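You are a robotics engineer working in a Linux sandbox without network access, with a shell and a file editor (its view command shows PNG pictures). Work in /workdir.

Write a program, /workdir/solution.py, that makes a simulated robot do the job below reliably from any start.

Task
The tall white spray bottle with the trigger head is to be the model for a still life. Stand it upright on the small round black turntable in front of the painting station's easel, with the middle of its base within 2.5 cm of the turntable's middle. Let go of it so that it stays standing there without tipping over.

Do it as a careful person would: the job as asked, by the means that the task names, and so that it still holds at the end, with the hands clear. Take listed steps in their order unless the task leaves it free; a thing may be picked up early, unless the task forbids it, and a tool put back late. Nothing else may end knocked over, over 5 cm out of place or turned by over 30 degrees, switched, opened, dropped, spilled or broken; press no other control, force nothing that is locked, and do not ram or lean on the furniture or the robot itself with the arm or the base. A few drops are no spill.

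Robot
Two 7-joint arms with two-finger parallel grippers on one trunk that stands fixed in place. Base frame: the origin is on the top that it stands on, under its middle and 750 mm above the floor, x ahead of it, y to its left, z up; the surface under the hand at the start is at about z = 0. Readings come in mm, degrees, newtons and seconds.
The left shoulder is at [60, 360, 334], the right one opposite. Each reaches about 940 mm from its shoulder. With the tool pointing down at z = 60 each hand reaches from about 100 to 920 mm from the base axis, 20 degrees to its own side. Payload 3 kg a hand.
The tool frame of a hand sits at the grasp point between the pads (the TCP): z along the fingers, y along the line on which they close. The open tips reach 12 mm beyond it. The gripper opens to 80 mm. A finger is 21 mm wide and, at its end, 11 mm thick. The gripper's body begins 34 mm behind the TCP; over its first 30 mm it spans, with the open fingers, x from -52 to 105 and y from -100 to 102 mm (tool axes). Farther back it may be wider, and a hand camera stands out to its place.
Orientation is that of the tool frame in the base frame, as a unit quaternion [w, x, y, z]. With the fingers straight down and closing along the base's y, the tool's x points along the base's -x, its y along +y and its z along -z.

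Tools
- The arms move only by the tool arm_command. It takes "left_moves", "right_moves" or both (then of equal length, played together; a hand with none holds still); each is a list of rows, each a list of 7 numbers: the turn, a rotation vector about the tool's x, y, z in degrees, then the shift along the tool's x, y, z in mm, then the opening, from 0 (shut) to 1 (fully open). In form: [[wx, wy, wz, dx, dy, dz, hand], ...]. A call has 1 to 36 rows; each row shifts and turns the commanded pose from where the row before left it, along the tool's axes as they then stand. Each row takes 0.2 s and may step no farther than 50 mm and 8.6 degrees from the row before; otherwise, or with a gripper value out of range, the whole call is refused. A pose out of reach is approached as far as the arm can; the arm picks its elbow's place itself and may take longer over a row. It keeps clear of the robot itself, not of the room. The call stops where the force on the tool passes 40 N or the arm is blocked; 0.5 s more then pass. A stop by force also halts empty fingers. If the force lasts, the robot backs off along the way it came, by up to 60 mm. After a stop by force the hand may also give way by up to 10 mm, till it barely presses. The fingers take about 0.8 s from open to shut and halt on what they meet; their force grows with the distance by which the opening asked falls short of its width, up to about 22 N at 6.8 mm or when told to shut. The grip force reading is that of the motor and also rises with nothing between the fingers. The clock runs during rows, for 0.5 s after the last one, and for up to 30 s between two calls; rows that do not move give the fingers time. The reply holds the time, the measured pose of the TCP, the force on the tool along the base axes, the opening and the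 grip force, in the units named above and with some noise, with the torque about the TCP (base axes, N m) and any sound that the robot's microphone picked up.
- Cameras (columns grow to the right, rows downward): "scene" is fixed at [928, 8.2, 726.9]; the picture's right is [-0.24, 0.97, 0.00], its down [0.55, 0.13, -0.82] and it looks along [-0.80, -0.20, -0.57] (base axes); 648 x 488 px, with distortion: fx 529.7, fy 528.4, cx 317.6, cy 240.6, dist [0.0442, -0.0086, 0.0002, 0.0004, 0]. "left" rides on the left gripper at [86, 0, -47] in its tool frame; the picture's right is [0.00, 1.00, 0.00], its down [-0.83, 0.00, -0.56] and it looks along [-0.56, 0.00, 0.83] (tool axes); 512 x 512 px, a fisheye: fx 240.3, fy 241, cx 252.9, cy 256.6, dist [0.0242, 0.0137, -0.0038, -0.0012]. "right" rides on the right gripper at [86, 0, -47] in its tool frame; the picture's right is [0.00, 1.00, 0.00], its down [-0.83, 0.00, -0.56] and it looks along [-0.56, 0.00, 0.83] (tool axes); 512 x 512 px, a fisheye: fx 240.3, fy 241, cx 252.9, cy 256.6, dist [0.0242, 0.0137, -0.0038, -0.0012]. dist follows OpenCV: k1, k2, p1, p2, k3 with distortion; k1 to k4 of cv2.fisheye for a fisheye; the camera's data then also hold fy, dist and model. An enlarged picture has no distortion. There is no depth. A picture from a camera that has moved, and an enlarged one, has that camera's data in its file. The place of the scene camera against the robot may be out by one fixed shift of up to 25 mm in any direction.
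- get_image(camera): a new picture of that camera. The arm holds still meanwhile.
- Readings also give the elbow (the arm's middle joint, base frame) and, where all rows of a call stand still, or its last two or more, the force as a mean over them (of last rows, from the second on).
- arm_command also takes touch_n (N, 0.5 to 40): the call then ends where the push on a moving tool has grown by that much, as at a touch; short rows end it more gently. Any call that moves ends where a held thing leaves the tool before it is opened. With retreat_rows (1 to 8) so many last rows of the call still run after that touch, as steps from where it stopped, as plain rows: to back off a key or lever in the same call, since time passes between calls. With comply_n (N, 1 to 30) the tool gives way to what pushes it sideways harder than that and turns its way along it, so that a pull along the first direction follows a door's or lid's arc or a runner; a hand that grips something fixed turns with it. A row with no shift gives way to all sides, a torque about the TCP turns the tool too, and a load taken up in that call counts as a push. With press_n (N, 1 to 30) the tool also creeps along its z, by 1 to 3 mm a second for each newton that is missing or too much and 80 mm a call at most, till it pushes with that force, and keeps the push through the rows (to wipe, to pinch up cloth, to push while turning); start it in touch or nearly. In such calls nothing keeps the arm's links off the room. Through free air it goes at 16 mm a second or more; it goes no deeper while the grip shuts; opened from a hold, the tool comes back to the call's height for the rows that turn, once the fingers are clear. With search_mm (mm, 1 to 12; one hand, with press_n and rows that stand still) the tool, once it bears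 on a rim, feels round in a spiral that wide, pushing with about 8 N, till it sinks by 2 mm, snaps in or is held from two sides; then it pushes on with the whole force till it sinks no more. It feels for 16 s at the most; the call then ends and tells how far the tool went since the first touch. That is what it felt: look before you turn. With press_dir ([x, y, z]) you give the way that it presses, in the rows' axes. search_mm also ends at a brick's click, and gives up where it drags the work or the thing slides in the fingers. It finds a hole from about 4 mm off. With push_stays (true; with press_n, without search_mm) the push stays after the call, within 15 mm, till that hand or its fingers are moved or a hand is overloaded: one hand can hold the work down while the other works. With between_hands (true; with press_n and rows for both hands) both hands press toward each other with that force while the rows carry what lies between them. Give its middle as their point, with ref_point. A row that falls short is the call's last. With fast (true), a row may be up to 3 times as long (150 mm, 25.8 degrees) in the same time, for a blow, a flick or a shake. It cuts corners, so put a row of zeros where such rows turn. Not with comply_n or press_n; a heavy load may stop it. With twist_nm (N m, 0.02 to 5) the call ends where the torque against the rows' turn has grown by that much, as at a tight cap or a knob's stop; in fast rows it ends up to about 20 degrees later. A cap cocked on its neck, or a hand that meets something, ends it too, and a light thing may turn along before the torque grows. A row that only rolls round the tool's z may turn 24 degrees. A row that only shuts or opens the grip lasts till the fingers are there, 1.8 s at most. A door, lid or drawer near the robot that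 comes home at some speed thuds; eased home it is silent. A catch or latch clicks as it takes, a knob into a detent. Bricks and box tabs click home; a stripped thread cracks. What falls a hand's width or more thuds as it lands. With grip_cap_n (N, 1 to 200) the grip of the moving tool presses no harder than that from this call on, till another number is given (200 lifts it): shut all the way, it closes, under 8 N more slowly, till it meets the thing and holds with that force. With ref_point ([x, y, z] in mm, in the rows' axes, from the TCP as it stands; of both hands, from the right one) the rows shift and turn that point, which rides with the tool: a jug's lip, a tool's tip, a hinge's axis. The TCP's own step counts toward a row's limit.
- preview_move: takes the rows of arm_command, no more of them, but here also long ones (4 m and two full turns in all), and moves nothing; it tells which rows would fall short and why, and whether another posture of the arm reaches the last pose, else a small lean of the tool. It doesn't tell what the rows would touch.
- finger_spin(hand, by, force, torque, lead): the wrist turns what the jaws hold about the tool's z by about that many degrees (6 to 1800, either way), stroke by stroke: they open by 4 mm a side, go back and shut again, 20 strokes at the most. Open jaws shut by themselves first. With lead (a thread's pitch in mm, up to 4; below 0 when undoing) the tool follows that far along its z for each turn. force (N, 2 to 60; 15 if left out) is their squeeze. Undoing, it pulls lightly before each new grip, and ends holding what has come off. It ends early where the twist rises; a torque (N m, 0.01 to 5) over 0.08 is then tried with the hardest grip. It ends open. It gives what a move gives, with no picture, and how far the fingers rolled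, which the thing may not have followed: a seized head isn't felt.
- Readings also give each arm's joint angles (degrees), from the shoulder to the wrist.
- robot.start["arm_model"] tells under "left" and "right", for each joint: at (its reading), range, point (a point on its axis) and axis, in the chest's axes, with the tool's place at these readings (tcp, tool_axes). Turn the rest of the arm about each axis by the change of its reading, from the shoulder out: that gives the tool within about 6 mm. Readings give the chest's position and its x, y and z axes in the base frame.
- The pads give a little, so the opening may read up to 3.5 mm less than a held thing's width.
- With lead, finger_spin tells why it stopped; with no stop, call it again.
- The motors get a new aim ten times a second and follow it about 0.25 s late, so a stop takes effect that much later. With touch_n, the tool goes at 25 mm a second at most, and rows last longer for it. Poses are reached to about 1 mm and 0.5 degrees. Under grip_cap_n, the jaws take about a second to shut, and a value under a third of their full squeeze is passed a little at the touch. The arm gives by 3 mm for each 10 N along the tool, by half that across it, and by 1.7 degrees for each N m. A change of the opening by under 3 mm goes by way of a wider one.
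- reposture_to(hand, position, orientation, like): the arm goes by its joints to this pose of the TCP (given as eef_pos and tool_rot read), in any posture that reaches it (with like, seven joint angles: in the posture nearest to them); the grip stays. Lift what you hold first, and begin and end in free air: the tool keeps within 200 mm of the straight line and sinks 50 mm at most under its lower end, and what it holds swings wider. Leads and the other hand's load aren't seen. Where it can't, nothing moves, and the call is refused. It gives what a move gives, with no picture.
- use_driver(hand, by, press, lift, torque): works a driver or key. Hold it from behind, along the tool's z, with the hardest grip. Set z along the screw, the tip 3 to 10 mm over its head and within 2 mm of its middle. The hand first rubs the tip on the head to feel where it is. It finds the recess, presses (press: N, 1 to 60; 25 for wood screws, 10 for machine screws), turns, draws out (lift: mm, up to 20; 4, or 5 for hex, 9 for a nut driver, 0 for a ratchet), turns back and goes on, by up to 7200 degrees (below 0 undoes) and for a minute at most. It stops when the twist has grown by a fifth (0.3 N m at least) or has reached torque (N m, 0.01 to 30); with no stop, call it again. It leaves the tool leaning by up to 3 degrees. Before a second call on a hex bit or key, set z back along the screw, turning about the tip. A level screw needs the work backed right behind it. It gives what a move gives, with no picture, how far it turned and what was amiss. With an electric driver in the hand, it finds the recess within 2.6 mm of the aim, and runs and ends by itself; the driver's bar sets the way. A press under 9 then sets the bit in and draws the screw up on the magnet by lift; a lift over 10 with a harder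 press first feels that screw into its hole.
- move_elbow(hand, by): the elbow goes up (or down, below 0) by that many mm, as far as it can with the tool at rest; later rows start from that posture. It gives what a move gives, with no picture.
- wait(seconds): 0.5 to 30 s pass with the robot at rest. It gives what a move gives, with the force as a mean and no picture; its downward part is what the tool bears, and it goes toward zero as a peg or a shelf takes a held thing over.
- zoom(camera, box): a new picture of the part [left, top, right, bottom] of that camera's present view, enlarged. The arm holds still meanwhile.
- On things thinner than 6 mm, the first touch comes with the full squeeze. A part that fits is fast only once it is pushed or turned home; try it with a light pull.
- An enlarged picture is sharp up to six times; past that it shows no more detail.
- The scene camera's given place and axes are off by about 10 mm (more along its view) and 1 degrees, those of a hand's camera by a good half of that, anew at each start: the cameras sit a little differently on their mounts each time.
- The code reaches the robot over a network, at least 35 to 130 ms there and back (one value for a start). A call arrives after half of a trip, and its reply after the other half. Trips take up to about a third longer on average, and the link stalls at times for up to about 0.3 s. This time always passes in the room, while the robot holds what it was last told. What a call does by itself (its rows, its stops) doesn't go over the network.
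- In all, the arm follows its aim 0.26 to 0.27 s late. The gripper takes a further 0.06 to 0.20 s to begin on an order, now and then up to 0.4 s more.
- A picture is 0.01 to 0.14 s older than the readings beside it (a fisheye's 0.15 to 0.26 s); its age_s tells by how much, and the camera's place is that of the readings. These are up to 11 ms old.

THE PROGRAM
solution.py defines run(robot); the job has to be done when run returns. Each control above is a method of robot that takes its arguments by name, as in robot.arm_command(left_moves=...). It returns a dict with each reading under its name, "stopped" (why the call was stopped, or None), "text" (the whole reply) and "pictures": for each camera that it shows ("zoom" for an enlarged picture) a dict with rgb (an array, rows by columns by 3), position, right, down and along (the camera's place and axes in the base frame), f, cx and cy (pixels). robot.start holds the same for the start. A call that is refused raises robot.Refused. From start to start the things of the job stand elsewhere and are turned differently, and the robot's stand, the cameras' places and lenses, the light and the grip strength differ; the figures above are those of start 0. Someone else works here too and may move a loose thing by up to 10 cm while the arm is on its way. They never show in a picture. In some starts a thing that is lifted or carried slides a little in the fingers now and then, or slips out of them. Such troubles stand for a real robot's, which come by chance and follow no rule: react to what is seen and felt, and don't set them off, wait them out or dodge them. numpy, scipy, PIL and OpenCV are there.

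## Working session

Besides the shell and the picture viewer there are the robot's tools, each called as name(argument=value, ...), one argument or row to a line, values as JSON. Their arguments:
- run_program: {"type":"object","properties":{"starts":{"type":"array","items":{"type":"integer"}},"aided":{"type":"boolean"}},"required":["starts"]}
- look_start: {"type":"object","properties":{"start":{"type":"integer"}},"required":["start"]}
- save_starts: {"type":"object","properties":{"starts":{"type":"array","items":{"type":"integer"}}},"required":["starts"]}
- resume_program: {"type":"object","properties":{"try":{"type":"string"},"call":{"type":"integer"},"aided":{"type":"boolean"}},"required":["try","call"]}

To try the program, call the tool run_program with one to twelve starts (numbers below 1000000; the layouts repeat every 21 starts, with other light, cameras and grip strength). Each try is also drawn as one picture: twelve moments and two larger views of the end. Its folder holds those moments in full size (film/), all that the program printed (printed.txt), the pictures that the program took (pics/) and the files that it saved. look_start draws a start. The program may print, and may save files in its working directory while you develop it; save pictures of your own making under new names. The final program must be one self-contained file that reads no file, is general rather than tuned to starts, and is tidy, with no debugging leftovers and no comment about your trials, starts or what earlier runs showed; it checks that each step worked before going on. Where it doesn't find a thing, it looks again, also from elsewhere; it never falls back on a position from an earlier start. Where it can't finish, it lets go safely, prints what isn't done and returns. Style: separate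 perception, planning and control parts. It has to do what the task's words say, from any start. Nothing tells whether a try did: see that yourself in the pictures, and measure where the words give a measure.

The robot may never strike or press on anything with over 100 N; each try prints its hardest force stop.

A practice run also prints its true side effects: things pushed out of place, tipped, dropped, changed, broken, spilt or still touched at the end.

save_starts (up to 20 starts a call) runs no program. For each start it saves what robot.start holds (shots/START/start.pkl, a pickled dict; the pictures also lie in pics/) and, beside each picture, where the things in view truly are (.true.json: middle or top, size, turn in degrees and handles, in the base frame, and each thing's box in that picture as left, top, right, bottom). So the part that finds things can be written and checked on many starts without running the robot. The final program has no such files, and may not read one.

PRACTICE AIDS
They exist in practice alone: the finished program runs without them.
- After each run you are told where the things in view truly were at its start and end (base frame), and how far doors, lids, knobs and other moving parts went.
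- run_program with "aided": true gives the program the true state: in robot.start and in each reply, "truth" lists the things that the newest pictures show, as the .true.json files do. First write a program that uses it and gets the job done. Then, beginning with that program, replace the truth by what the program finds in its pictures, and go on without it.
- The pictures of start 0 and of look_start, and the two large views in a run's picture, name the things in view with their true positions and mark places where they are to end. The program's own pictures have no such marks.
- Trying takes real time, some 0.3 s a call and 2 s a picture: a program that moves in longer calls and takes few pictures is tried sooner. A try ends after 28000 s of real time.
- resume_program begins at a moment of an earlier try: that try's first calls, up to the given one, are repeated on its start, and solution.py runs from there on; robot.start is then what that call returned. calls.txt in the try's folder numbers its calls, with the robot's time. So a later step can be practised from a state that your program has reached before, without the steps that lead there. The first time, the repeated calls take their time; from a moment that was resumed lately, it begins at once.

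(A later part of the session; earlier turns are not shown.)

```bash
cd /workdir && wc -l src/*.py && cat src/a_head.py src/b_see.py
```

```text
   60 src/a_head.py
  289 src/b_see.py
   34 src/b_stub.py
  293 src/c_plan.py
  101 src/d_body.py
  108 src/d_ctrl0.py
  163 src/e_job.py
   81 src/plan0.py
   13 src/probe_lift.py
   44 src/probe_neck.py
 1186 total
import itertools
from collections import namedtuple

import cv2
import numpy as np
from scipy.ndimage import map_coordinates
from scipy.optimize import least_squares
from scipy.spatial.transform import Rotation

HANDS = ('left', 'right')
SIDE = {'left': 1.0, 'right': -1.0}
OTHER = {'left': 'right', 'right': 'left'}
UP = np.array([0.0, 0.0, 1.0])
ACROSS = np.array([0.0, 1.0, 0.0])


def heading_vector(degrees):
    a = np.radians(degrees)
    return np.stack([np.cos(a), np.sin(a), np.zeros_like(a)], -1)


def wrapped(degrees):
    return (degrees + 180) % 360 - 180


def turn_matrix(axis, degrees):
    """Rotation matrices about one unit axis, for any array of angles."""
    k = np.cross(np.eye(3), axis)
    a = np.radians(np.asarray(degrees, float))[..., None, None]
    return np.eye(3) + np.sin(a) * k + (1 - np.cos(a)) * (k @ k)


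def tool_axes(pose):
    pose = np.asarray(pose, float)
    return turn_matrix(UP, pose[..., 3]) @ turn_matrix(ACROSS, 180 + pose[..., 4])


Station = namedtuple('Station', 'centre heading')


class Bottle(namedtuple('Bottle', 'base axes')):
    @classmethod
    def standing(cls, base, heading):
        return cls(np.array(base, float), turn_matrix(UP, heading))

    @property
    def heading(self):
        return np.degrees(np.arctan2(-self.axes[0, 1], self.axes[1, 1]))

    @property
    def lean(self):
        return np.degrees(np.arccos(np.clip(self.axes[2, 2], -1, 1)))

    def place(self, points):
        return np.asarray(points, float) @ self.axes.T + self.base



NECK_HEIGHT = 195
HEAD_HEIGHT = 254


# -------------------------------------------------------------- perception

DISC_RADIUS, DISC_TOP = 65.0, 65.0
PICTURE_RADIUS = 275
REACH = ((-260, -820), (760, 820))
# Marks in the station's axes: x toward the easel, from the middle of the turntable's top.
SCREWS = [(76, 0, 6), (-76, 0, 6), (0, 76, 6), (0, -76, 6), (-88, 130, -13), (-88, -130, -13), (120, 130, -13)]
BLUE_MARKS = [(0, -198, -15), (112, -172, -10)]


def ring(radius, z, count=16):
    return radius * heading_vector(np.arange(count) * 360 / count) + z * UP


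def prism(profile, half_width):
    return np.array([(x, y, z) for x, z in profile for y in (-half_width, half_width)], float)


# The bottle's top as convex parts (corners, is it green), with x toward the nozzle and z up from the base.
BOTTLE_PARTS = [
    (np.r_[ring(14, 183), ring(13.5, 206)], False),
    (np.r_[ring(16.3, 206), ring(16.3, 226)], True),
    (np.r_[ring(10.7, 226), ring(10.7, 238)], True),
    (prism([(33, 245), (40, 247), (46.5, 221), (39.5, 221)], 6.5), True),
    (prism([(39.5, 221), (46.5, 221), (44.5, 202), (37.5, 203)], 6.5), True),
    (prism([(45, 252), (58.3, 252), (58.3, 267.5), (45, 267.5)], 8), True),
    (prism([(-38.5, 232), (-35, 228), (-16, 237.5), (-16, 267), (-28, 263), (-33, 255)], 12), False),
    (prism([(-16, 237.5), (12.5, 239), (43, 248), (44.5, 267), (41, 269), (-16, 267)], 11.5), False),
]
PART_CORNERS = np.concatenate([corners for corners, _ in BOTTLE_PARTS])
PART_ENDS = np.cumsum([len(corners) for corners, _ in BOTTLE_PARTS])[:-1]
PART_MIDDLES = np.array([corners.mean(0) for corners, _ in BOTTLE_PARTS])
COLLAR, NOZZLE = PART_MIDDLES[1], PART_MIDDLES[5]


class View:
    """One fisheye picture with its geometry, its colour maps and how far each pixel sees before a ball blocks it."""

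    def __init__(self, picture, hand, blockers):
        self.hand = hand
        self.focal = np.array([picture['f'], picture['fy']])
        self.middle = np.array([picture['cx'], picture['cy']])
        self.bend = np.r_[picture['dist'][::-1], 1]
        self.given = np.array(picture['position']), np.array([picture[axis] for axis in ('right', 'down', 'along')])
        self.correct(np.zeros(6))
        height, width = picture['rgb'].shape[:2]
        pixels = np.stack(np.meshgrid(np.arange(1.5, width, 4), np.arange(1.5, height, 4)), -1)
        inside = np.linalg.norm(pixels - self.middle, axis=-1) < PICTURE_RADIUS
        self.sight = cv2.resize(sight(self.position, self.rays(pixels), blockers) * inside, (width, height),
                                interpolation=cv2.INTER_NEAREST)
        rgb = picture['rgb'].astype(np.float32)
        neutral = rgb[::4, ::4][inside]
        neutral = neutral[(neutral.max(1) < 250) & (neutral.min(1) > 40)]
        rgb /= np.median(neutral / neutral[:, 1:2], axis=0) * np.percentile(rgb[::4, ::4, 1][inside], 80)
        red, green, blue = rgb.transpose(2, 0, 1)
        self.light = green
        self.green = (green - np.maximum(red, blue) - 0.015).clip(min=0) * (4 - 4 * green).clip(0, 1)
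        self.blue = (blue - red).clip(min=0)

    def correct(self, error):
        """Shifts (mm) and turns (degrees) the camera in its own axes."""
        position, axes = self.given
        self.position = position + error[:3] @ axes
        self.axes = Rotation.from_rotvec(error[3:], degrees=True).as_matrix().T @ axes

    def project(self, points):
        local = (points - self.position) @ self.axes.T
        aside = np.linalg.norm(local[..., :2], axis=-1, keepdims=True) + 1e-9
        angle = np.arctan2(aside, local[..., 2:]).clip(max=1.5)
        return local[..., :2] / aside * angle * np.polyval(self.bend, angle ** 2) * self.focal + self.middle

    def rays(self, pixels):
        flat = (pixels - self.middle) / self.focal
        bent = angle = np.linalg.norm(flat, axis=-1, keepdims=True) + 1e-9
        for _ in range(6):
            angle = bent / np.polyval(self.bend, angle ** 2)
        return np.concatenate([flat / bent * np.sin(angle), np.cos(angle)], -1) @ self.axes

    def at_height(self, pixels, z):
        rays = self.rays(pixels)
        return self.position + rays * (z - self.position[2]) / rays[..., 2:]

    def distance(self, points):
        return np.linalg.norm(points - self.position, axis=-1)

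    def sample(self, image, points):
        """The image's values at the points; nan where they are hidden or out of the picture."""
        where = np.moveaxis(self.project(points), -1, 0)[::-1]
        seen = map_coordinates(self.sight, where, order=0) > self.distance(points)
        return np.where(seen, map_coordinates(image, where, order=1), np.nan)


def sight(origin, rays, balls):
    """How far each ray gets before it meets one of the balls."""
    offsets = balls[:, :3] - origin
    along = rays @ offsets.T
    met = (along > 0) & ((offsets ** 2).sum(1) - along ** 2 < balls[:, 3] ** 2)
    return np.where(met, along, 1e4).min(-1).astype(np.float32)


def spot_disc(view):
    """The middle of the best dark disc with a light rim round it, or None."""
    cell = 4
    xs, ys = (np.arange(low, high, cell) for low, high in zip(*REACH))
    plane = np.stack([*np.meshgrid(xs, ys), np.full((len(ys), len(xs)), DISC_TOP)], -1)
    dark = np.nan_to_num((2.5 - 5 * view.sample(view.light, plane)).clip(0, 1), nan=0.5)
    radius = cell * np.hypot(*np.mgrid[-25:26, -25:26])
    core, rim = radius < DISC_RADIUS - 5, (radius > DISC_RADIUS + 6) & (radius < DISC_RADIUS + 30)
    match = cv2.filter2D(dark, -1, core / core.sum() - rim / rim.sum())
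    return plane.reshape(-1, 3)[match.argmax()] if match.max() > 0.72 else None


def disc_outline(view, centre, margin):
    """Pixels where the dark disc meets its light rim, sought within the margin of where they should be."""
    radii = DISC_RADIUS + np.linspace(-margin, margin, 61)
    spokes = centre + ring(1, 0, 120)[:, None] * radii[:, None]
    light = view.sample(view.light, spokes)
    inner, outer = light[:, :8].mean(1), light[:, -8:].mean(1)
    usable = ~np.isnan(light).any(1) & (inner < 0.35) & (outer > 2 * inner) & (outer > inner + 0.2)
    light, spokes, half = light[usable], spokes[usable], (inner + outer)[usable] / 2
    rows, first = np.arange(len(light)), (light > half[:, None]).argmax(1).clip(min=1)
    share = (half - light[rows, first - 1]) / (light[rows, first] - light[rows, first - 1] + 1e-9)
    return view.project(spokes[rows, first - 1] + share.clip(0, 1)[:, None] * (spokes[rows, first] - spokes[rows, first - 1]))


def outline_misfit(view, outline, centre):
    """By how many pixels each point lies outside the outline of the disc, which is 3 mm thick."""
    radius = np.minimum(*[np.linalg.norm(view.at_height(outline, centre[2] - depth)[:, :2] - centre[:2], axis=1)
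                          for depth in (0, 3)])
    return (radius - DISC_RADIUS) * view.focal[0] / view.distance(centre)


def fit_disc(views, centre):
    """The disc's middle from its outline near the given one, or None if too little of it shows."""
    for margin in (16, 8):
        outlines = [disc_outline(view, centre, margin) for view in views]
        if sum(map(len, outlines)) < 25:
            return None
        fit = least_squares(lambda x: np.concatenate([outline_misfit(view, outline, np.r_[x[:2], centre[2]]) - x[2]
                                                      for view, outline in zip(views, outlines)] + [x[2:]]),
                            np.r_[centre[:2], 0], loss='cauchy', f_scale=0.3)
        centre = np.r_[fit.x[:2], centre[2]]
    return centre if np.median(np.abs(fit.fun)) < 0.6 else None


def calibrate(views):
    """The disc's middle and each hand camera's error of place, from views of the disc; None if they disagree."""
    sightings = [(view, spot_disc(view)) for view in views]
    sightings = [(view, fit_disc([view], centre)) for view, centre in sightings if centre is not None]
    sightings = [(view, centre) for view, centre in sightings if centre is not None]
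    if not sightings:
        return None
    typical = np.median([centre for _, centre in sightings], axis=0)
    outlines = [(view, disc_outline(view, centre, 7)) for view, centre in sightings
                if np.linalg.norm(centre - typical) < 50]
    spread = np.r_[100, 100, 1, np.tile([5, 5, 8, 0.6, 0.6, 0.6, 0.7], 2)]
    first_guess = np.r_[typical, np.zeros(14)]

    def misfit(x):
        parts = [0.3 * (x - first_guess) / spread]
        for view, outline in outlines:
            *error, edge_bias = x[3:].reshape(2, 7)[HANDS.index(view.hand)]
            view.correct(np.array(error))
            parts.append(outline_misfit(view, outline, x[:3]) - edge_bias)
        return np.concatenate(parts)

    fit = least_squares(misfit, first_guess, loss='soft_l1', f_scale=0.3, x_scale=spread)
    if np.median(np.abs(misfit(fit.x))) > 0.5:
        return None
    return fit.x[:3], dict(zip(HANDS, fit.x[3:].reshape(2, 7)[:, :6]))


def station_heading(views, centre):
    """The way from the turntable to the easel, by the station's black screws and blue paint; None if unclear."""
    headings = np.arange(-180, 180)
    turns = turn_matrix(UP, headings).transpose(0, 2, 1)
    match = np.zeros(len(headings))
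    for view in views:
        dark = 1 - cv2.GaussianBlur(view.light, (0, 0), 1.5).clip(max=0.7) / 0.7
        for image, marks in ((dark, SCREWS), (cv2.GaussianBlur(view.blue, (0, 0), 3), BLUE_MARKS)):
            match += np.nan_to_num(view.sample(image, np.array(marks) @ turns + centre)).sum(1)
    best = headings[match.argmax()]
    rival = match[np.abs(wrapped(headings - best)) > 30].max()
    return float(best) if match.max() > rival + 0.2 * len(views) else None


class Patch:
    """The part of a view round the top of a supposed bottle, for comparing its green with that of the model."""

    def __init__(self, view, bottle, margin):
        self.view = view
        corners = view.project(bottle.place(PART_CORNERS))
        distance = view.distance(bottle.place(COLLAR))
        pixels_a_mm = view.focal[0] / distance
        self.corner = np.floor(corners.min(0) - margin * pixels_a_mm).astype(int).clip(0, 504)
        right, bottom = np.maximum(np.ceil(corners.max(0) + margin * pixels_a_mm).astype(int), self.corner + 8)
        window = np.s_[self.corner[1]:bottom, self.corner[0]:right]
        self.open = view.sight[window] > distance
        self.seen = view.green[window] * self.open
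        self.light = view.light[window]
        self.fine = int(np.clip(round(2 / pixels_a_mm), 1, 5))
        self.pixels_a_mm = pixels_a_mm

    def model(self, bottle):
        """What share of each pixel the bottle's green parts cover."""
        height, width = self.seen.shape
        canvas = np.zeros((height * self.fine, width * self.fine), np.uint8)
        corners = (self.view.project(bottle.place(PART_CORNERS)) - self.corner + 0.5) * self.fine - 0.5
        outlines = np.split(np.round(16 * corners).astype(np.int32), PART_ENDS)
        for i in np.argsort(-self.view.distance(bottle.place(PART_MIDDLES))):
            cv2.fillConvexPoly(canvas, cv2.convexHull(outlines[i]), 255 * BOTTLE_PARTS[i][1], cv2.LINE_8, 4)
        return cv2.resize(canvas, (width, height), interpolation=cv2.INTER_AREA).astype(np.float32) / 255 * self.open

    def compare(self, bottle, blur):
        """The seen and the modelled green, both blurred by so many mm and scaled to unit length."""
        sigma = max(blur * self.pixels_a_mm, 0.8)
        seen = cv2.GaussianBlur(self.seen, (0, 0), sigma).ravel()
        model = cv2.GaussianBlur(self.model(bottle), (0, 0), np.hypot(sigma, 0.8)).ravel()
        model_size = np.linalg.norm(model) + 1e-6
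        return seen / max(np.linalg.norm(seen), FAINTEST_GREEN * model_size), model / model_size

    def weight(self, bottle):
        """How much this patch can tell: nothing if most of the green is hidden, more the larger it shows."""
        area = self.model(bottle).sum()
        return np.sqrt(area) if area > max(450 * self.pixels_a_mm ** 2, 25) else 0.0


FAINTEST_GREEN = 0.035
GOOD_MATCH = 0.75


def bottle_match(views, bottle, blur):
    """From 0 to 1, how well the views agree with the bottle standing there; None if none of them could tell."""
    total = weights = 0.0
    for patch in (Patch(view, bottle, 20) for view in views):
        weight = patch.weight(bottle)
        if weight:
            total, weights = total + weight * np.dot(*patch.compare(bottle, blur)), weights + weight
    return total / weights if weights else None


def fit_bottle(views, bottle):
    """The standing bottle near the given one that agrees best with the views."""
    for blur in (8, 4, 1.5):
        patches = [Patch(view, bottle, 12 + 2 * blur) for view in views]
        patches = [(patch, patch.weight(bottle)) for patch in patches]
        patches = [(patch, weight) for patch, weight in patches if weight]
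        if not patches:
            break
        x = np.r_[bottle.base[:2], bottle.heading]

        def placed(x):
            return Bottle.standing(np.r_[x[:2], bottle.base[2]], x[2])

        def misfit(x):
            return np.concatenate([weight * np.subtract(*patch.compare(placed(x), blur)) for patch, weight in patches])

        def slopes(x):
            return np.stack([(misfit(x + step) - misfit(x - step)) / blur for step in np.eye(3) * blur / 2], 1)

        bottle = placed(least_squares(misfit, x, slopes, max_nfev=8, bounds=(x - 4 * blur, x + 4 * blur)).x)
    return bottle


def bottle_guesses(view, station):
    """Bottles, on the table or the turntable, whose collar or nozzle would be one of the view's green spots."""
    green = cv2.GaussianBlur(view.green, (0, 0), 1.5) * (view.sight > 0)
    rows, columns = np.nonzero((green >= cv2.dilate(green, np.ones((7, 7)))) & (green > FAINTEST_GREEN / 2))
    strongest = np.argsort(-green[rows, columns])[:20]
    for pixel, part, z in itertools.product(np.c_[columns, rows][strongest], (COLLAR, NOZZLE), (0, station.centre[2])):
        point = view.at_height(pixel, z + part[2])
        for heading in range(0, 360, 30):
            base = point - turn_matrix(UP, heading) @ part
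            on_disc = np.linalg.norm(base[:2] - station.centre[:2]) < DISC_RADIUS
            if on_disc == (z > 0) and (base[:2] > REACH[0]).all() and (base[:2] < REACH[1]).all():
                yield Bottle.standing(base, heading)


def find_bottle(views, station):
    """The standing bottle that the views show, or None."""
    guesses = [guess for view in views for guess in bottle_guesses(view, station)]
    guesses.sort(key=lambda guess: -(bottle_match(views, guess, 7) or 0))
    fitted = [fit_bottle(views, guess) for guess in guesses[:10]]
    matches = [bottle_match(views, bottle, 2) or 0 for bottle in fitted]
    LAST[:] = list(zip(matches, fitted))
    return fitted[np.argmax(matches)] if matches and max(matches) > GOOD_MATCH else None
LAST = []
```

```bash
cd /workdir && cat src/c_plan.py
```

```text
# ---------------------------------------------------------------- planning

# Balls (x, y, z, radius) round the right arm stretched upright, from its shoulder; the left arm is its mirror image.
LINK_BALLS = {
    0: [(0, -65, 0, 62), (0, 0, -130, 62)],
    1: [(0, 65, 0, 62), (0, 30, 70, 58), (0, 0, 130, 58), (0, 0, 185, 58)],
    2: [(0, 0, 240, 58), (45, 35, 285, 55), (82, 55, 316, 56)],
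    3: [(82, -55, 316, 56), (45, -30, 355, 55), (0, 0, 400, 58)],
    4: [(0, 0, 460, 58), (0, 25, 510, 52), (0, 70, 565, 38), (0, 85, 625, 38), (0, 75, 700, 54)],
    5: [(0, 0, 700, 54), (-88, 0, 660, 54), (-88, 0, 715, 56), (-45, 0, 700, 54)],
}
TOOL_BALLS = [(0, 0, -135, 52), (-45, -45, -125, 36), (86, 0, -50, 26), (52, 0, -78, 18), (-34, 0, -62, 28),
              (0, 60, -105, 24), (0, 46, 0, 15), (0, -46, 0, 15), (0, 54, -22, 16), (0, -54, -22, 16),
              *[(0, y, -66, 37) for y in (-72, -36, 0, 36, 72)]]
BOTTLE_BALLS = np.array([(-40, 0, 13, 13), (40, 0, 13, 13), (0, 0, 145, 33), (0, 0, 185, 20), (0, 0, 218, 19),
                         (42, 0, 218, 15), (-26, 0, 247, 20), (8, 0, 254, 18), (42, 0, 256, 18),
                         *[(x, 0, z, 30) for x in (-24, 0, 24) for z in (30, 68, 105)]], float)
# Boxes as (lowest corner, highest corner).
ROBOT_BOXES = [((-120, -30, 0), (65, 30, 112)), ((-46, -46, 0), (46, 46, 60)),
               ((-100, 268, 0), (140, 452, 30)), ((-100, -452, 0), (140, -268, 30)),
               ((-75, 285, 0), (128, 435, 150)), ((-75, -435, 0), (128, -285, 150))]
STATION_BOXES = [((-110, -150, -65), (355, 150, 0)), ((-86, -86, -65), (86, 86, 10)),
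                 ((-36, -236, -65), (36, -150, 2)), ((75, -215, -65), (160, -150, 2)),
                 ((138, -118, -65), (355, 118, 70)), ((172, -118, -65), (355, 118, 190)),
                 ((203, -118, -65), (355, 118, 305))]
POLE_AXIS = np.array([-0.196, 0.0, 0.981])
POLE_RADIUS = 18
WALL_SKEW, WALL_BEHIND = 15, 375
CLUTTER_HEIGHT = 70
UNSEEN_HEIGHT = 390

WIDE_BERTH = 35
MIN_BERTH = 3
STAND_OFF = 85
SET_DOWN_FROM = 35

Route = namedtuple('Route', 'poses joints berth cost')
Grip = namedtuple('Grip', 'part turn tilt point cost')
Plan = namedtuple('Plan', 'hand grip approach carry cost')


class Arm:
    """Kinematics and rough shape of one arm; all methods take a batch of joint angles."""

    def __init__(self, start, hand):
        model = start['arm_model'][hand]
        chest, axes = np.array(start['chest position']), np.array(start['chest axes'])
        self.hand = hand
        self.limits = np.array(model['range'])
        self.points = np.array(model['point']) @ axes + chest
        self.axes = np.array(model['axis']) @ axes
        self.axes /= np.linalg.norm(self.axes, axis=1, keepdims=True)
        self.reading = np.array(model['at'])
        self.tcp = np.array(model['tcp']) @ axes + chest
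        self.tool = (np.array(model['tool_axes']) @ axes).T
        mirror = np.array([1, -SIDE[hand], 1])
        turns, shifts = self.links(np.zeros((1, 7)))
        balls = [(link, *((self.points[0] + mirror * b[:3] - shifts[0, link]) @ turns[0, link]), b[3])
                 for link, group in LINK_BALLS.items() for b in group]
        balls += [(6, *(self.tcp + self.tool @ (mirror * b[:3])), b[3]) for b in TOOL_BALLS]
        balls = np.array(balls)
        self.ball_link, self.ball_centre, self.ball_radius = balls[:, 0].astype(int), balls[:, 1:4], balls[:, 4]

    def links(self, q):
        turn, shift = np.eye(3)[None], np.zeros((1, 3))
        turns, shifts = [], []
        for i in range(7):
            joint = turn_matrix(self.axes[i], q[:, i] - self.reading[i])
            shift = shift + (turn @ (self.points[i] - joint @ self.points[i])[..., None])[..., 0]
            turn = turn @ joint
            turns.append(turn)
            shifts.append(shift)
        return np.stack(turns, 1), np.stack(shifts, 1)

    def balls(self, q):
        turns, shifts = self.links(q)
        centres = (turns[:, self.ball_link] @ self.ball_centre[..., None])[..., 0] + shifts[:, self.ball_link]
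        return with_radii(centres, self.ball_radius)

    def step(self, q, poses):
        """The least change of the joints that brings the tool to the poses, and by how much it falls short."""
        goal = tool_axes(poses)
        for _ in range(2):
            turns, shifts = self.links(q)
            axes = (turns @ self.axes[..., None])[..., 0]
            points = (turns @ self.points[..., None])[..., 0] + shifts
            tcp = turns[:, 6] @ self.tcp + shifts[:, 6]
            turn_left = 0.5 * np.cross(turns[:, 6] @ self.tool, goal, axis=1).sum(2)
            error = np.concatenate([(poses[:, :3] - tcp) / 1000, turn_left], 1)
            jacobian = np.concatenate([np.cross(axes, tcp[:, None] - points) / 1000, axes], 2)
            gram = jacobian.transpose(0, 2, 1) @ jacobian + 1e-5 * np.eye(6)
            q = q + np.degrees(jacobian @ np.linalg.solve(gram, error[..., None]))[..., 0].clip(-25, 25)
        return q, 1000 * np.linalg.norm(error[:, :3], axis=1)


def with_radii(centres, radii):
    return np.concatenate([centres, np.broadcast_to(radii[:, None], centres.shape[:-1] + (1,))], -1)


def box_gap(centres, boxes):
    squared = np.inf
    for low, high in boxes:
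        squared = np.minimum(squared, sum((centres[..., i].clip(low[i], high[i]) - centres[..., i]) ** 2
                                          for i in range(3)))
    return np.sqrt(squared)


def ball_gap(balls, others):
    squared = ((balls[..., :3] ** 2).sum(-1)[..., None] + (others[..., :3] ** 2).sum(-1)[..., None, :]
               - 2 * balls[..., :3] @ np.swapaxes(others[..., :3], -1, -2))
    return (np.sqrt(squared.clip(min=0)) - others[..., None, :, 3]).min(-1) - balls[..., 3]


def bottle_balls(bottle):
    return with_radii(bottle.place(BOTTLE_BALLS[:, :3]), BOTTLE_BALLS[:, 3])


def room_gap(balls, station):
    """How far each ball is from the robot's stand, the painting station and the wall behind it."""
    centres = balls[..., :3]
    gap = np.linalg.norm(np.cross(centres, POLE_AXIS), axis=-1) - POLE_RADIUS
    gap = np.minimum(gap, box_gap(centres, ROBOT_BOXES))
    if station is None:
        return np.minimum(gap, np.maximum(centres[..., 2] - UNSEEN_HEIGHT, 200 - centres[..., 0])) - balls[..., 3]
    offsets = centres - station.centre
    gap = np.minimum(gap, box_gap(offsets @ turn_matrix(UP, station.heading), STATION_BOXES))
    return np.minimum(gap, WALL_BEHIND - offsets @ heading_vector(station.heading + WALL_SKEW)) - balls[..., 3]


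def shifted(pose, by):
    return np.r_[pose[:3] + by, pose[3:]]


def neck_grips():
    """Level grips round the neck, under the head, from either flank and with the camera above or below."""
    for flank, bearing in itertools.product((1, -1), (90, 105, 120)):
        point = NECK_HEIGHT * UP - 4 * heading_vector(flank * bearing)
        yield Grip('neck', flank * bearing, 90, point, abs(bearing - 105) / 7)
        if bearing < 120:
            yield Grip('neck', flank * bearing + 180, -84, point, 6)


def head_grips():
    """Grips across the head from above; they need less room than those round the neck, but hold by friction alone."""
    for turn, lean in ((0, 0), (0, -15), (0, 14), (0, 24), (180, 0), (180, -15), (180, 14), (180, -30), (180, 24)):
        point = HEAD_HEIGHT * UP + np.array([0.2, 0, 0.2]) * max(lean - 4, 0)
        yield Grip('head', turn, lean if turn == 0 else -lean, point, abs(lean) / 5)


def grip_pose(bottle, grip):
    return np.r_[bottle.place(grip.point), bottle.heading + grip.turn, grip.tilt]


def way_out(pose, grip):
    """The two poses by which the open fingers leave the bottle; from the neck they pass under the trigger."""
    if grip.part == 'head':
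        return [shifted(pose, 2 * UP), shifted(pose, STAND_OFF * UP)]
    back = np.sign(grip.tilt) * heading_vector(pose[3])
    return [shifted(pose, 2 * back - 8 * UP), shifted(pose, STAND_OFF * back - 8 * UP)]


def way_in(bottle, grip, start):
    """The poses from the stand-off to the grip, with the yaw counted on from the start."""
    hold = grip_pose(bottle, grip)
    hold[3] = start[3] + wrapped(hold[3] - start[3])
    return way_out(hold, grip)[::-1] + [hold]


def held_as(bottle, pose):
    """The bottle in the axes of the tool that holds it."""
    axes = tool_axes(pose)
    return Bottle((bottle.base - pose[:3]) @ axes, axes.T @ bottle.axes)


def ranked(routes):
    return sorted((route for route in routes if route.berth >= MIN_BERTH), key=lambda route: route.cost)


class Planner:
    """Finds routes for one hand, by trying many random ones, while the other arm stands still."""

    def __init__(self, arm, joints, pose, other_balls, station, random):
        self.arm, self.other_balls, self.station, self.random = arm, other_balls, station, random
        self.here = Route([np.array(pose)], np.array(joints), WIDE_BERTH, 0.0)

    def room(self, q, poses, bottle, load):
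        """The least room that the arm and its load have, counting a degree of a joint's range as 4 mm."""
        balls = self.arm.balls(q)
        links = self.arm.ball_link
        moving, hand = balls[:, links >= 2], balls[:, links == 6]
        room = [moving[..., 2] - moving[..., 3] - CLUTTER_HEIGHT * (np.hypot(moving[..., 0], moving[..., 1]) > 550)]
        if bottle is not None:
            room.append(ball_gap(moving, bottle_balls(bottle)))
        if load is not None:
            carried = bottle_balls(load)
            carried = with_radii(carried[:, :3] @ tool_axes(poses).transpose(0, 2, 1) + poses[:, None, :3], carried[:, 3])
            moving, hand = np.concatenate([moving, carried], 1), np.concatenate([hand, carried], 1)
        room += [room_gap(moving, self.station), ball_gap(hand, balls[:, links <= 2]),
                 ball_gap(moving, self.other_balls) - 12,
                 4 * (q - self.arm.limits[:, 0]), 4 * (self.arm.limits[:, 1] - q)]
        return np.concatenate(room, 1).min(1)

    def extend(self, routes, legs, bottle=None, load=None):
        """Each route with its leg, a list of poses, added to it."""
        if not routes:
            return []
        ways = np.array([[route.poses[-1], *leg] for route, leg in zip(routes, legs)], float)
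        q = np.array([route.joints for route in routes])
        berth = np.array([route.berth for route in routes], float)
        cost = np.array([route.cost for route in routes])
        spans = np.diff(ways, axis=1)
        lengths = np.maximum(np.linalg.norm(spans[..., :3], axis=2), 3 * np.abs(spans[..., 3:]).max(2))
        counts = np.ceil(lengths / 25).clip(min=1)
        ends = counts.cumsum(1)
        at_first = self.room(q, ways[:, 0], bottle, load)
        for i in itertools.count(1):
            on = np.flatnonzero((ends[:, -1] >= i) & (berth >= MIN_BERTH))
            if not len(on):
                break
            k = (ends[on] < i).sum(1)
            poses = ways[on, k + 1] - spans[on, k] * ((ends[on, k] - i) / counts[on, k])[:, None]
            moved, short = self.arm.step(q[on], poses)
            room = self.room(moved, poses, bottle, load)
            leaving_tight_spot = (room > at_first[on] - 1) & (i <= 6)
            room = np.where(leaving_tight_spot, room.clip(min=10), room)
            berth[on] = np.minimum(berth[on], np.where(short > 6, -1, room))
            cost[on] += (lengths[on, k] / counts[on, k] / 100 + np.abs(moved - q[on]).max(1) / 40
                         + 6 * (1 - room / WIDE_BERTH).clip(min=0) ** 2)
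            q[on] = moved
        return [Route(route.poses + list(way[1:]), *rest) for route, way, *rest in zip(routes, ways, q, berth, cost)]

    def detour(self, here, goal):
        """A random way to the goal, by a hub and a last stop above and behind it."""
        random = self.random
        turn = wrapped(goal[3] - here[3])
        if abs(turn) > 40 and random.random() < abs(turn) / 360:
            turn -= 360 * np.sign(turn)
        goal = np.r_[goal[:3], here[3] + turn, goal[4]]
        wide = random.random()
        first = shifted(here, wide * random.uniform(0, 150) * UP * (here[2] < 450))
        last = shifted(goal, wide * (random.uniform(0, 250) * UP * (goal[2] < 450)
                                     - random.uniform(0, 120) * tool_axes(goal)[:, 2]))
        shares = 0.5 + wide * random.uniform(-0.5, 0.5, 3)
        hub = first + (last - first) * shares[[0, 0, 0, 1, 2]] + wide * random.normal(0, [160, 160, 70, 15, 15])
        return [first, hub, last, goal]

    def travel(self, goals, bottle=None, tries=60):
        """For each goal, the routes of the empty hand that get there, the best first."""
        legs = [self.detour(self.here.poses[0], goal) for goal in goals for _ in range(tries)]
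        routes = self.extend([self.here] * len(legs), legs, bottle=bottle)
        return [ranked(routes[i:i + tries]) for i in range(0, len(routes), tries)]

    def lift_and_cross(self, here, load, spot):
        """A random way that lifts the held bottle and ends with it just above the spot."""
        random = self.random
        wide = random.random()
        end = np.r_[0, 0, 0, here[3] + random.uniform(-150, 150), here[4]]
        end[:3] = spot + SET_DOWN_FROM * UP - tool_axes(end) @ load.base
        up = np.r_[here[:2], max(end[2], here[2] + SET_DOWN_FROM), here[3:]]
        higher = max(wide * random.uniform(-60, 80), 0)
        way = [up]
        for share, spread in ((random.uniform(0, 0.4), 70), (random.uniform(0.4, 0.8), 90)):
            via = up + (end - up) * share
            via[:4] += wide * random.normal(0, [spread, spread, 0, 25]) + [0, 0, higher, 0]
            way.append(via)
        return way + [end]

    def carry(self, start, load, grip, spots, tries):
        """Routes that bring the held bottle over one of the spots and leave a way to set it down, the best first."""
        legs = [self.lift_and_cross(start.poses[-1], load, spot) for spot in spots for _ in range(tries)]
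        routes = ranked(self.extend([start] * len(legs), legs, load=load))[:30]
        downs = [shifted(route.poses[-1], -SET_DOWN_FROM * UP) for route in routes]
        ends = self.extend(routes, [[down, *way_out(down, grip)] for down in downs])
        return ranked(route._replace(berth=end.berth, cost=end.cost) for route, end in zip(routes, ends))

    def fetch(self, bottle, grips, spots, tries):
        """Plans to take the bottle to one of the spots, each with its route to a pose just before the grip."""
        stand_offs = [way_out(grip_pose(bottle, grip), grip)[-1] for grip in grips]
        reached = []
        for grip, routes in zip(grips, self.travel(stand_offs, bottle, tries)):
            routes = routes[:12]
            inserted = ranked(self.extend(routes, [way_in(bottle, grip, route.poses[-1])[1:] for route in routes]))
            reached += [(grip, route) for i, route in enumerate(inserted)
                        if all(np.abs(route.joints - other.joints).max() > 25 for other in inserted[:i])]
        plans = []
        for grip, route in sorted(reached, key=lambda pair: pair[0].cost + pair[1].cost):
            if plans and grip.cost + route.cost + 8 > min(plan.cost for plan in plans):
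                break
            for best in self.carry(route, held_as(bottle, route.poses[-1]), grip, spots, 2 * tries // len(spots))[:1]:
                plans.append(Plan(self.arm.hand, grip, route.poses[:-2], best.poses[len(route.poses):], grip.cost + best.cost))
        return plans
```

```bash
cd /workdir && cat src/d_body.py src/e_job.py src/b_stub.py test_see.py
```

```text
# ---------------------------------------------------------------- control

MAX_ROWS = 36
FULL_OPENING = 80
FREE_SPEED, CARRY_SPEED, NEAR_SPEED = 42, 18, 10  # mm a row
MM_PER_DEGREE = 5.5


def span(a, b):
    return max(np.linalg.norm(b[:3] - a[:3]), MM_PER_DEGREE * np.linalg.norm(b[3:] - a[3:]))


def pieces(way, longest):
    """The poses of the way after its first, with more put in so that none is far from the one before."""
    poses = []
    for a, b in zip(way, way[1:]):
        count = int(np.ceil((span(a, b) - 0.1) / longest))
        poses += [a + (b - a) * (i + 1) / count for i in range(count)]
    return poses


def eased(a, b, speed):
    """Poses from a to b, one a row, starting and ending slowly."""
    for count in itertools.count(1):
        rows = np.arange(count)
        steps = np.minimum(np.minimum(rows + 1, count - rows) / 3.5, 1)
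        if steps.sum() * speed >= span(a, b):
            return [a + (b - a) * share for share in steps.cumsum() / steps.sum()]


class Body:
    """The two arms: their latest readings and the moves that they make."""

    def __init__(self, robot):
        self.robot = robot
        self.state = robot.start
        self.arms = {hand: Arm(robot.start, hand) for hand in HANDS}
        self.opening = {hand: FULL_OPENING for hand in HANDS}
        self.commanded = {hand: self.measured(hand) for hand in HANDS}
        self.random = np.random.default_rng(0)

    def measured(self, hand):
        w, x, y, z = self.state[hand + '_tool_rot']
        return np.array(self.state[hand + '_eef_pos']), Rotation.from_quat([x, y, z, w]).as_matrix()

    def pose(self, hand):
        position, axes = self.commanded[hand]
        return np.r_[position, np.degrees([np.arctan2(-axes[0, 1], axes[1, 1]), np.arctan2(axes[2, 0], -axes[2, 2])])]

    def width(self, hand):
        return self.state[hand + '_grip_width']

    def balls(self, hand):
        return self.arms[hand].balls(np.array([self.state[hand + '_joint angles']]))[0]

    def planner(self, hand, station):
        return Planner(self.arms[hand], self.state[hand + '_joint angles'], self.pose(hand),
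                       self.balls(OTHER[hand]), station, self.random)

    def rows(self, hand, poses):
        position, axes = self.commanded[hand]
        rows = []
        for pose in poses:
            goal = tool_axes(pose)
            turn = Rotation.from_matrix(axes.T @ goal).as_rotvec(degrees=True)
            rows.append([*turn.tolist(), *((pose[:3] - position) @ axes).tolist(), self.opening[hand] / FULL_OPENING])
            position, axes = pose[:3], goal
        return {hand + '_moves': rows}

    def in_reach(self, hand, way):
        """Whether the robot itself expects to get along the whole way."""
        length = sum(span(a, b) for a, b in zip(way, way[1:]))
        poses = pieces(way, max(length / (MAX_ROWS - len(way)), 20))
        try:
            return not poses or 'fall short' not in self.robot.preview_move(**self.rows(hand, poses))['text']
        except self.robot.Refused:
            return False

    def play(self, hand, poses, **options):
        """Sends one row for each pose; false if the hand did not get to the last."""
        self.state = self.robot.arm_command(**self.rows(hand, poses), **options)
        arrived = not self.state['stopped'] and np.linalg.norm(self.measured(hand)[0] - poses[-1][:3]) < 12
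        self.commanded[hand] = (poses[-1][:3], tool_axes(poses[-1])) if arrived else self.measured(hand)
        DEBUG(self, hand, poses)
        return arrived

    def move(self, hand, goal, speed, **options):
        """A straight, eased move of less than half a turn."""
        here = self.pose(hand)
        here[3] = goal[3] + wrapped(here[3] - goal[3])
        return self.play(hand, eased(here, goal, speed) + [goal], **options)

    def follow(self, hand, way, speed, longest=400, check=lambda: True):
        """Moves along the way piece by piece, for as long as the check after each piece holds."""
        return all(self.move(hand, pose, speed) and check() for pose in pieces(way, longest))

    def set_opening(self, hand, opening):
        self.opening[hand] = opening
        self.state = self.robot.arm_command(**{hand + '_moves': [[0] * 6 + [opening / FULL_OPENING]]})


WATCH_POSE = (270, 330, 540, -65, -10)
# Looks at the turntable, in the station's axes, from which a hand camera's error of place can be told.
CALIBRATION_LOOKS = [(-110, 170, 250, 45, 10), (-120, -20, 280, -60, 0)]
OPEN_SPOTS = [(170, -130, 0), (170, 130, 0), (190, 0, 0)]
OPENING = {'neck': 54, 'head': 66}
HELD_WIDTH = {'neck': (19, 36), 'head': (19, 28)}
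GOAL_TOLERANCE = 25
CENTRED = 14
ATTEMPTS = 10


class Unfinished(Exception):
    pass


def contortion(joints):
    """A cost for postures with the elbow swung far round, which leave few ways on."""
    return (abs(joints[0]) + abs(joints[2])) / 15


def mirrored(pose, hand):
    return np.array(pose, float) * [1, SIDE[hand], 1, SIDE[hand], 1]


class Job:
    def __init__(self, robot):
        self.body = Body(robot)
        self.eyes = Eyes(robot, self.body)
        self.station = None
        self.bottle = None

    def go(self, hand, goal):
        """Brings the empty hand to the goal by a free route, if there is one."""
        if span(self.body.pose(hand), goal) < 5:
            return True
        for tries in (60, 400):
            routes = self.body.planner(hand, self.station).travel([goal], self.bottle, tries)[0]
            for route in sorted(routes, key=lambda route: route.cost + contortion(route.joints))[:4]:
                if self.body.in_reach(hand, route.poses):
                    return self.body.follow(hand, route.poses, FREE_SPEED)
        return False

    def stand_back(self):
        waiting = sorted(HANDS, key=lambda hand: -SIDE[hand] * self.body.pose(hand)[1])
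        for hand in 2 * waiting:
            self.go(hand, mirrored(WATCH_POSE, hand))

    def raise_hands(self):
        for hand in HANDS:
            pose = self.body.pose(hand)
            self.body.move(hand, shifted(pose, max(WATCH_POSE[2] - pose[2], 0) * UP), FREE_SPEED)
        self.stand_back()

    def survey_station(self):
        views = [self.eyes.look(camera) for camera in HANDS]
        self.station = self.eyes.find_station(views)
        self.bottle = self.eyes.find_bottle(views, self.station)
        for hand in HANDS:
            for look in CALIBRATION_LOOKS:
                x, y, z, yaw, tilt = mirrored(look, hand)
                position = self.station.centre + turn_matrix(UP, self.station.heading) @ [x, y, z]
                if self.go(hand, np.r_[position, self.station.heading + yaw, tilt]):
                    views.append(self.eyes.look(hand))
                else:
                    print('no look', hand, look)
            self.go(hand, mirrored(WATCH_POSE, hand))
        self.station = self.eyes.calibrate(views, self.station)

    def plan(self):
        """The best plan to the turntable, or else one that first brings the bottle out into the open."""
        open_spots = [np.array(spot, float) for spot in OPEN_SPOTS]
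        for grips, spots, tries, dearest in ((neck_grips, [self.station.centre], 60, 45),
                                             (head_grips, open_spots, 100, 70),
                                             (neck_grips, [self.station.centre], 250, np.inf),
                                             (head_grips, open_spots, 400, np.inf)):
            plans = [plan for hand in HANDS
                     for plan in self.body.planner(hand, self.station).fetch(self.bottle, list(grips()), spots, tries)]
            for plan in sorted(plans, key=lambda plan: plan.cost):
                way = plan.approach + way_in(self.bottle, plan.grip, plan.approach[-1])[1:] + plan.carry
                if plan.cost < dearest:
                    if self.body.in_reach(plan.hand, way):
                        return plan, spots
                    print('preview refuses', plan.hand, plan.grip, plan.cost)
        raise Unfinished('no arm has a free way to the bottle')

    def still_there(self, hand):
        if ball_gap(self.body.balls(hand), bottle_balls(self.bottle)).min() > 220:
            return True
        seen = self.eyes.check_bottle(self.bottle)
        return seen is not None and np.linalg.norm(seen.base - self.bottle.base) < 12

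    def take(self, plan):
        body, hand, grip = self.body, plan.hand, plan.grip
        body.opening[hand] = OPENING[grip.part]
        if not body.follow(hand, plan.approach, FREE_SPEED, 200, lambda: self.still_there(hand)):
            return False
        self.bottle = self.eyes.check_bottle(self.bottle, hand)
        stand_off, under, hold = way_in(self.bottle, grip, body.pose(hand))
        if not body.follow(hand, [body.pose(hand), stand_off, under], NEAR_SPEED, 45, lambda: self.still_there(hand)):
            return False
        body.set_opening(hand, 34)
        body.move(hand, hold, NEAR_SPEED)
        body.set_opening(hand, 0)
        return self.holds(hand, grip)

    def holds(self, hand, grip):
        least, most = HELD_WIDTH[grip.part]
        return least < self.body.width(hand) < most

    def bring(self, plan, spots):
        body, hand, grip = self.body, plan.hand, plan.grip
        load = held_as(self.bottle, body.pose(hand))
        for tries in (200, 1000):
            planner = body.planner(hand, self.station)
            for route in planner.carry(planner.here, load, grip, spots, tries // len(spots))[:4]:
                if body.in_reach(hand, route.poses):
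                    return body.follow(hand, route.poses, CARRY_SPEED, 250, lambda: self.holds(hand, grip))
        return False

    def set_down(self, hand):
        for _ in range(6):
            before = self.body.pose(hand)
            free = self.body.move(hand, shifted(before, -(SET_DOWN_FROM + 10) * UP), 5, touch_n=5)
            if not free and before[2] - self.body.pose(hand)[2] < 3:
                return True
        return False

    def let_go(self, hand, grip):
        body = self.body
        under, stand_off = way_out(body.pose(hand), grip)
        body.set_opening(hand, max(body.width(hand) + 4, 34))
        body.move(hand, under, NEAR_SPEED)
        body.set_opening(hand, OPENING[grip.part])
        body.move(hand, stand_off, NEAR_SPEED)

    def run(self):
        self.raise_hands()
        self.survey_station()
        for _ in range(ATTEMPTS):
            self.bottle = self.eyes.find_bottle([self.eyes.look(camera) for camera in HANDS], self.station)
            self.eyes.check_bottle(self.bottle)
            if np.linalg.norm(self.bottle.base - self.station.centre) < CENTRED:
                return
            plan, spots = self.plan()
            print(plan.hand, plan.grip, plan.cost)
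            if self.take(plan):
                if self.bring(plan, spots):
                    self.set_down(plan.hand)
                self.let_go(plan.hand, plan.grip)
            self.bottle = self.eyes.find_bottle([], self.station)
            self.stand_back()


def run(robot):
    job = Job(robot)
    try:
        job.run()
    except Unfinished as reason:
        print('Not done:', reason)
    finally:
        job.eyes.dump()

import pickle
def DEBUG(body, hand, poses):
    s = body.state
    np.set_printoptions(suppress=True, linewidth=200)
    open('moves.txt', 'a').write(f"{s['clock']} {hand[0]} {poses[-1].round(0)} err {(body.measured(hand)[0] - poses[-1][:3]).round(1)} {s[hand + '_force']} {s[hand + '_grip_width']} {s[hand + '_joint angles']} {s['stopped'] or ''}\n")

class Eyes:
    def __init__(self, robot, body):
        self.robot, self.body, self.log = robot, body, []
        self.T = {t['name']: t for t in robot.start['truth']}
    def note(self, reply, tag, camera):
        self.T.update({t['name']: t for t in reply['truth']})
        self.log.append(dict(tag=tag, camera=camera, picture=list(reply['pictures'].values())[0], state={k: v for k, v in self.body.state.items() if k not in ('pictures', 'truth', 'text')}, bottle=self.T['spray bottle'], seen=[t['name'] for t in reply['truth']]))
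    def look(self, camera, tag='look'):
        r = self.robot.get_image(camera=camera); self.note(r, tag, camera); return r
    def find_station(self, views):
        return Station(np.array(self.T['turntable']['top']), self.T['canvas panel']['yaw'] + 90)
    def calibrate(self, views, station): return station
    def find_bottle(self, views, station):
        if not views:
            for c in HANDS: self.look(c, 'after')
        b = self.T['spray bottle']; h = b['yaw'] + 180
        if b['tilt'] > 10: raise Unfinished('lying')
        return Bottle.standing(np.r_[b['centre'][:2], b['foot_top_z'][0]] - 3 * heading_vector(h), h)
    def check_bottle(self, bottle, hand=None):
        if hand: self.look(hand, 'near')
        else:
            for c in HANDS: self.look(c, 'check')
        new = self.find_bottle([1], None)
        if np.linalg.norm(new.base - bottle.base) > 3: print('MOVED', self.body.state['clock'], bottle.base, new.base, new.heading - bottle.heading, [self.body.pose(h).round() for h in HANDS])
        return new
    def dump(self):
        pickle.dump(dict(log=self.log, start={k: v for k, v in self.robot.start.items() if k != 'pictures'}, T=self.T), open('log.pkl', 'wb'))
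import sys,time,pickle,glob
exec(open('src/a_head.py').read()+open('src/b_see.py').read()+open('src/c_plan.py').read())
np.set_printoptions(precision=1,suppress=True,linewidth=200)
POLE=np.array([[*(POLE_AXIS*z),20] for z in range(110,1100,25)])
def blockers(arms,state,hand):
    out=[POLE]
    for h in HANDS:
        b=arms[h].balls(np.array([state[h+'_joint angles']]))[0]
        if h==hand: b=b[(arms[h].ball_link<6)|(np.arange(len(b))>=len(b)-9)]
        out.append(b)
    return np.concatenate(out)
def true_bottle(l):
    b=l['bottle']; h=b['yaw']+180
    return Bottle.standing(np.r_[b['centre'][:2],b['foot_top_z'][0]]-3*heading_vector(h),h)
def load(run):
    D=pickle.load(open(run+'/log.pkl','rb')); arms={h:Arm(D['start'],h) for h in HANDS}
    L=[l for l in D['log'] if l['camera']!='scene']
    for l in L: l['view']=View(l['picture'],l['camera'],blockers(arms,l['state'],l['camera']))
    return D,L
def diff(a,b): return np.r_[a.base-b.base,wrapped(a.heading-b.heading)]
if __name__=='__main__':
  for run in sys.argv[1:]:
    D,L=load(run); c=np.array(D['T']['turntable']['top']); hd=D['T']['canvas panel']['yaw']+90
    n=[l['tag'] for l in L].index('check')-2
    t=time.time(); V=[l['view'] for l in L[:n]]
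    print(run,n,[None if spot_disc(v) is None else (spot_disc(v)-c)[:2] for v in V], station_heading(V[:2],fit_disc(V[:2],spot_disc(V[0])) if fit_disc(V[:2],spot_disc(V[0])) is not None else spot_disc(V[0])))
    centre,err=calibrate(V)
    for l in L: l['view'].correct(err[l['camera']])
    h=station_heading(V,centre)
    print('  centre',centre-c,'heading',h-hd,err,round(time.time()-t,1))
    st=Station(centre,h)
    i=0
    while i<len(L):
        G=[l for l in L[i:i+2] if l['tag']==L[i]['tag'] and l['state']['clock']==L[i]['state']['clock']]; i+=len(G)
        tb=true_bottle(G[-1]); V=[l['view'] for l in G]; t=time.time()
        if G[0]['tag']=='look':
            if len(G)<2: continue
            b=find_bottle(V,st); far=[m for m,x in LAST if np.abs(diff(x,tb)).max()>20]
            print('  find',None if b is None else diff(b,tb),round(max(m for m,x in LAST),2),'rival',round(max(far+[0]),2),'true',[round(bottle_match([v],tb,2) or -1,2) for v in V],round(time.time()-t,1))
        else:
            b=fit_bottle(V,Bottle.standing(tb.base+[4,-4,0],tb.heading+5))
            print('  ',G[0]['tag'],diff(b,tb),[round(bottle_match([v],b,2) or -1,2) for v in V],round(time.time()-t,1))
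```

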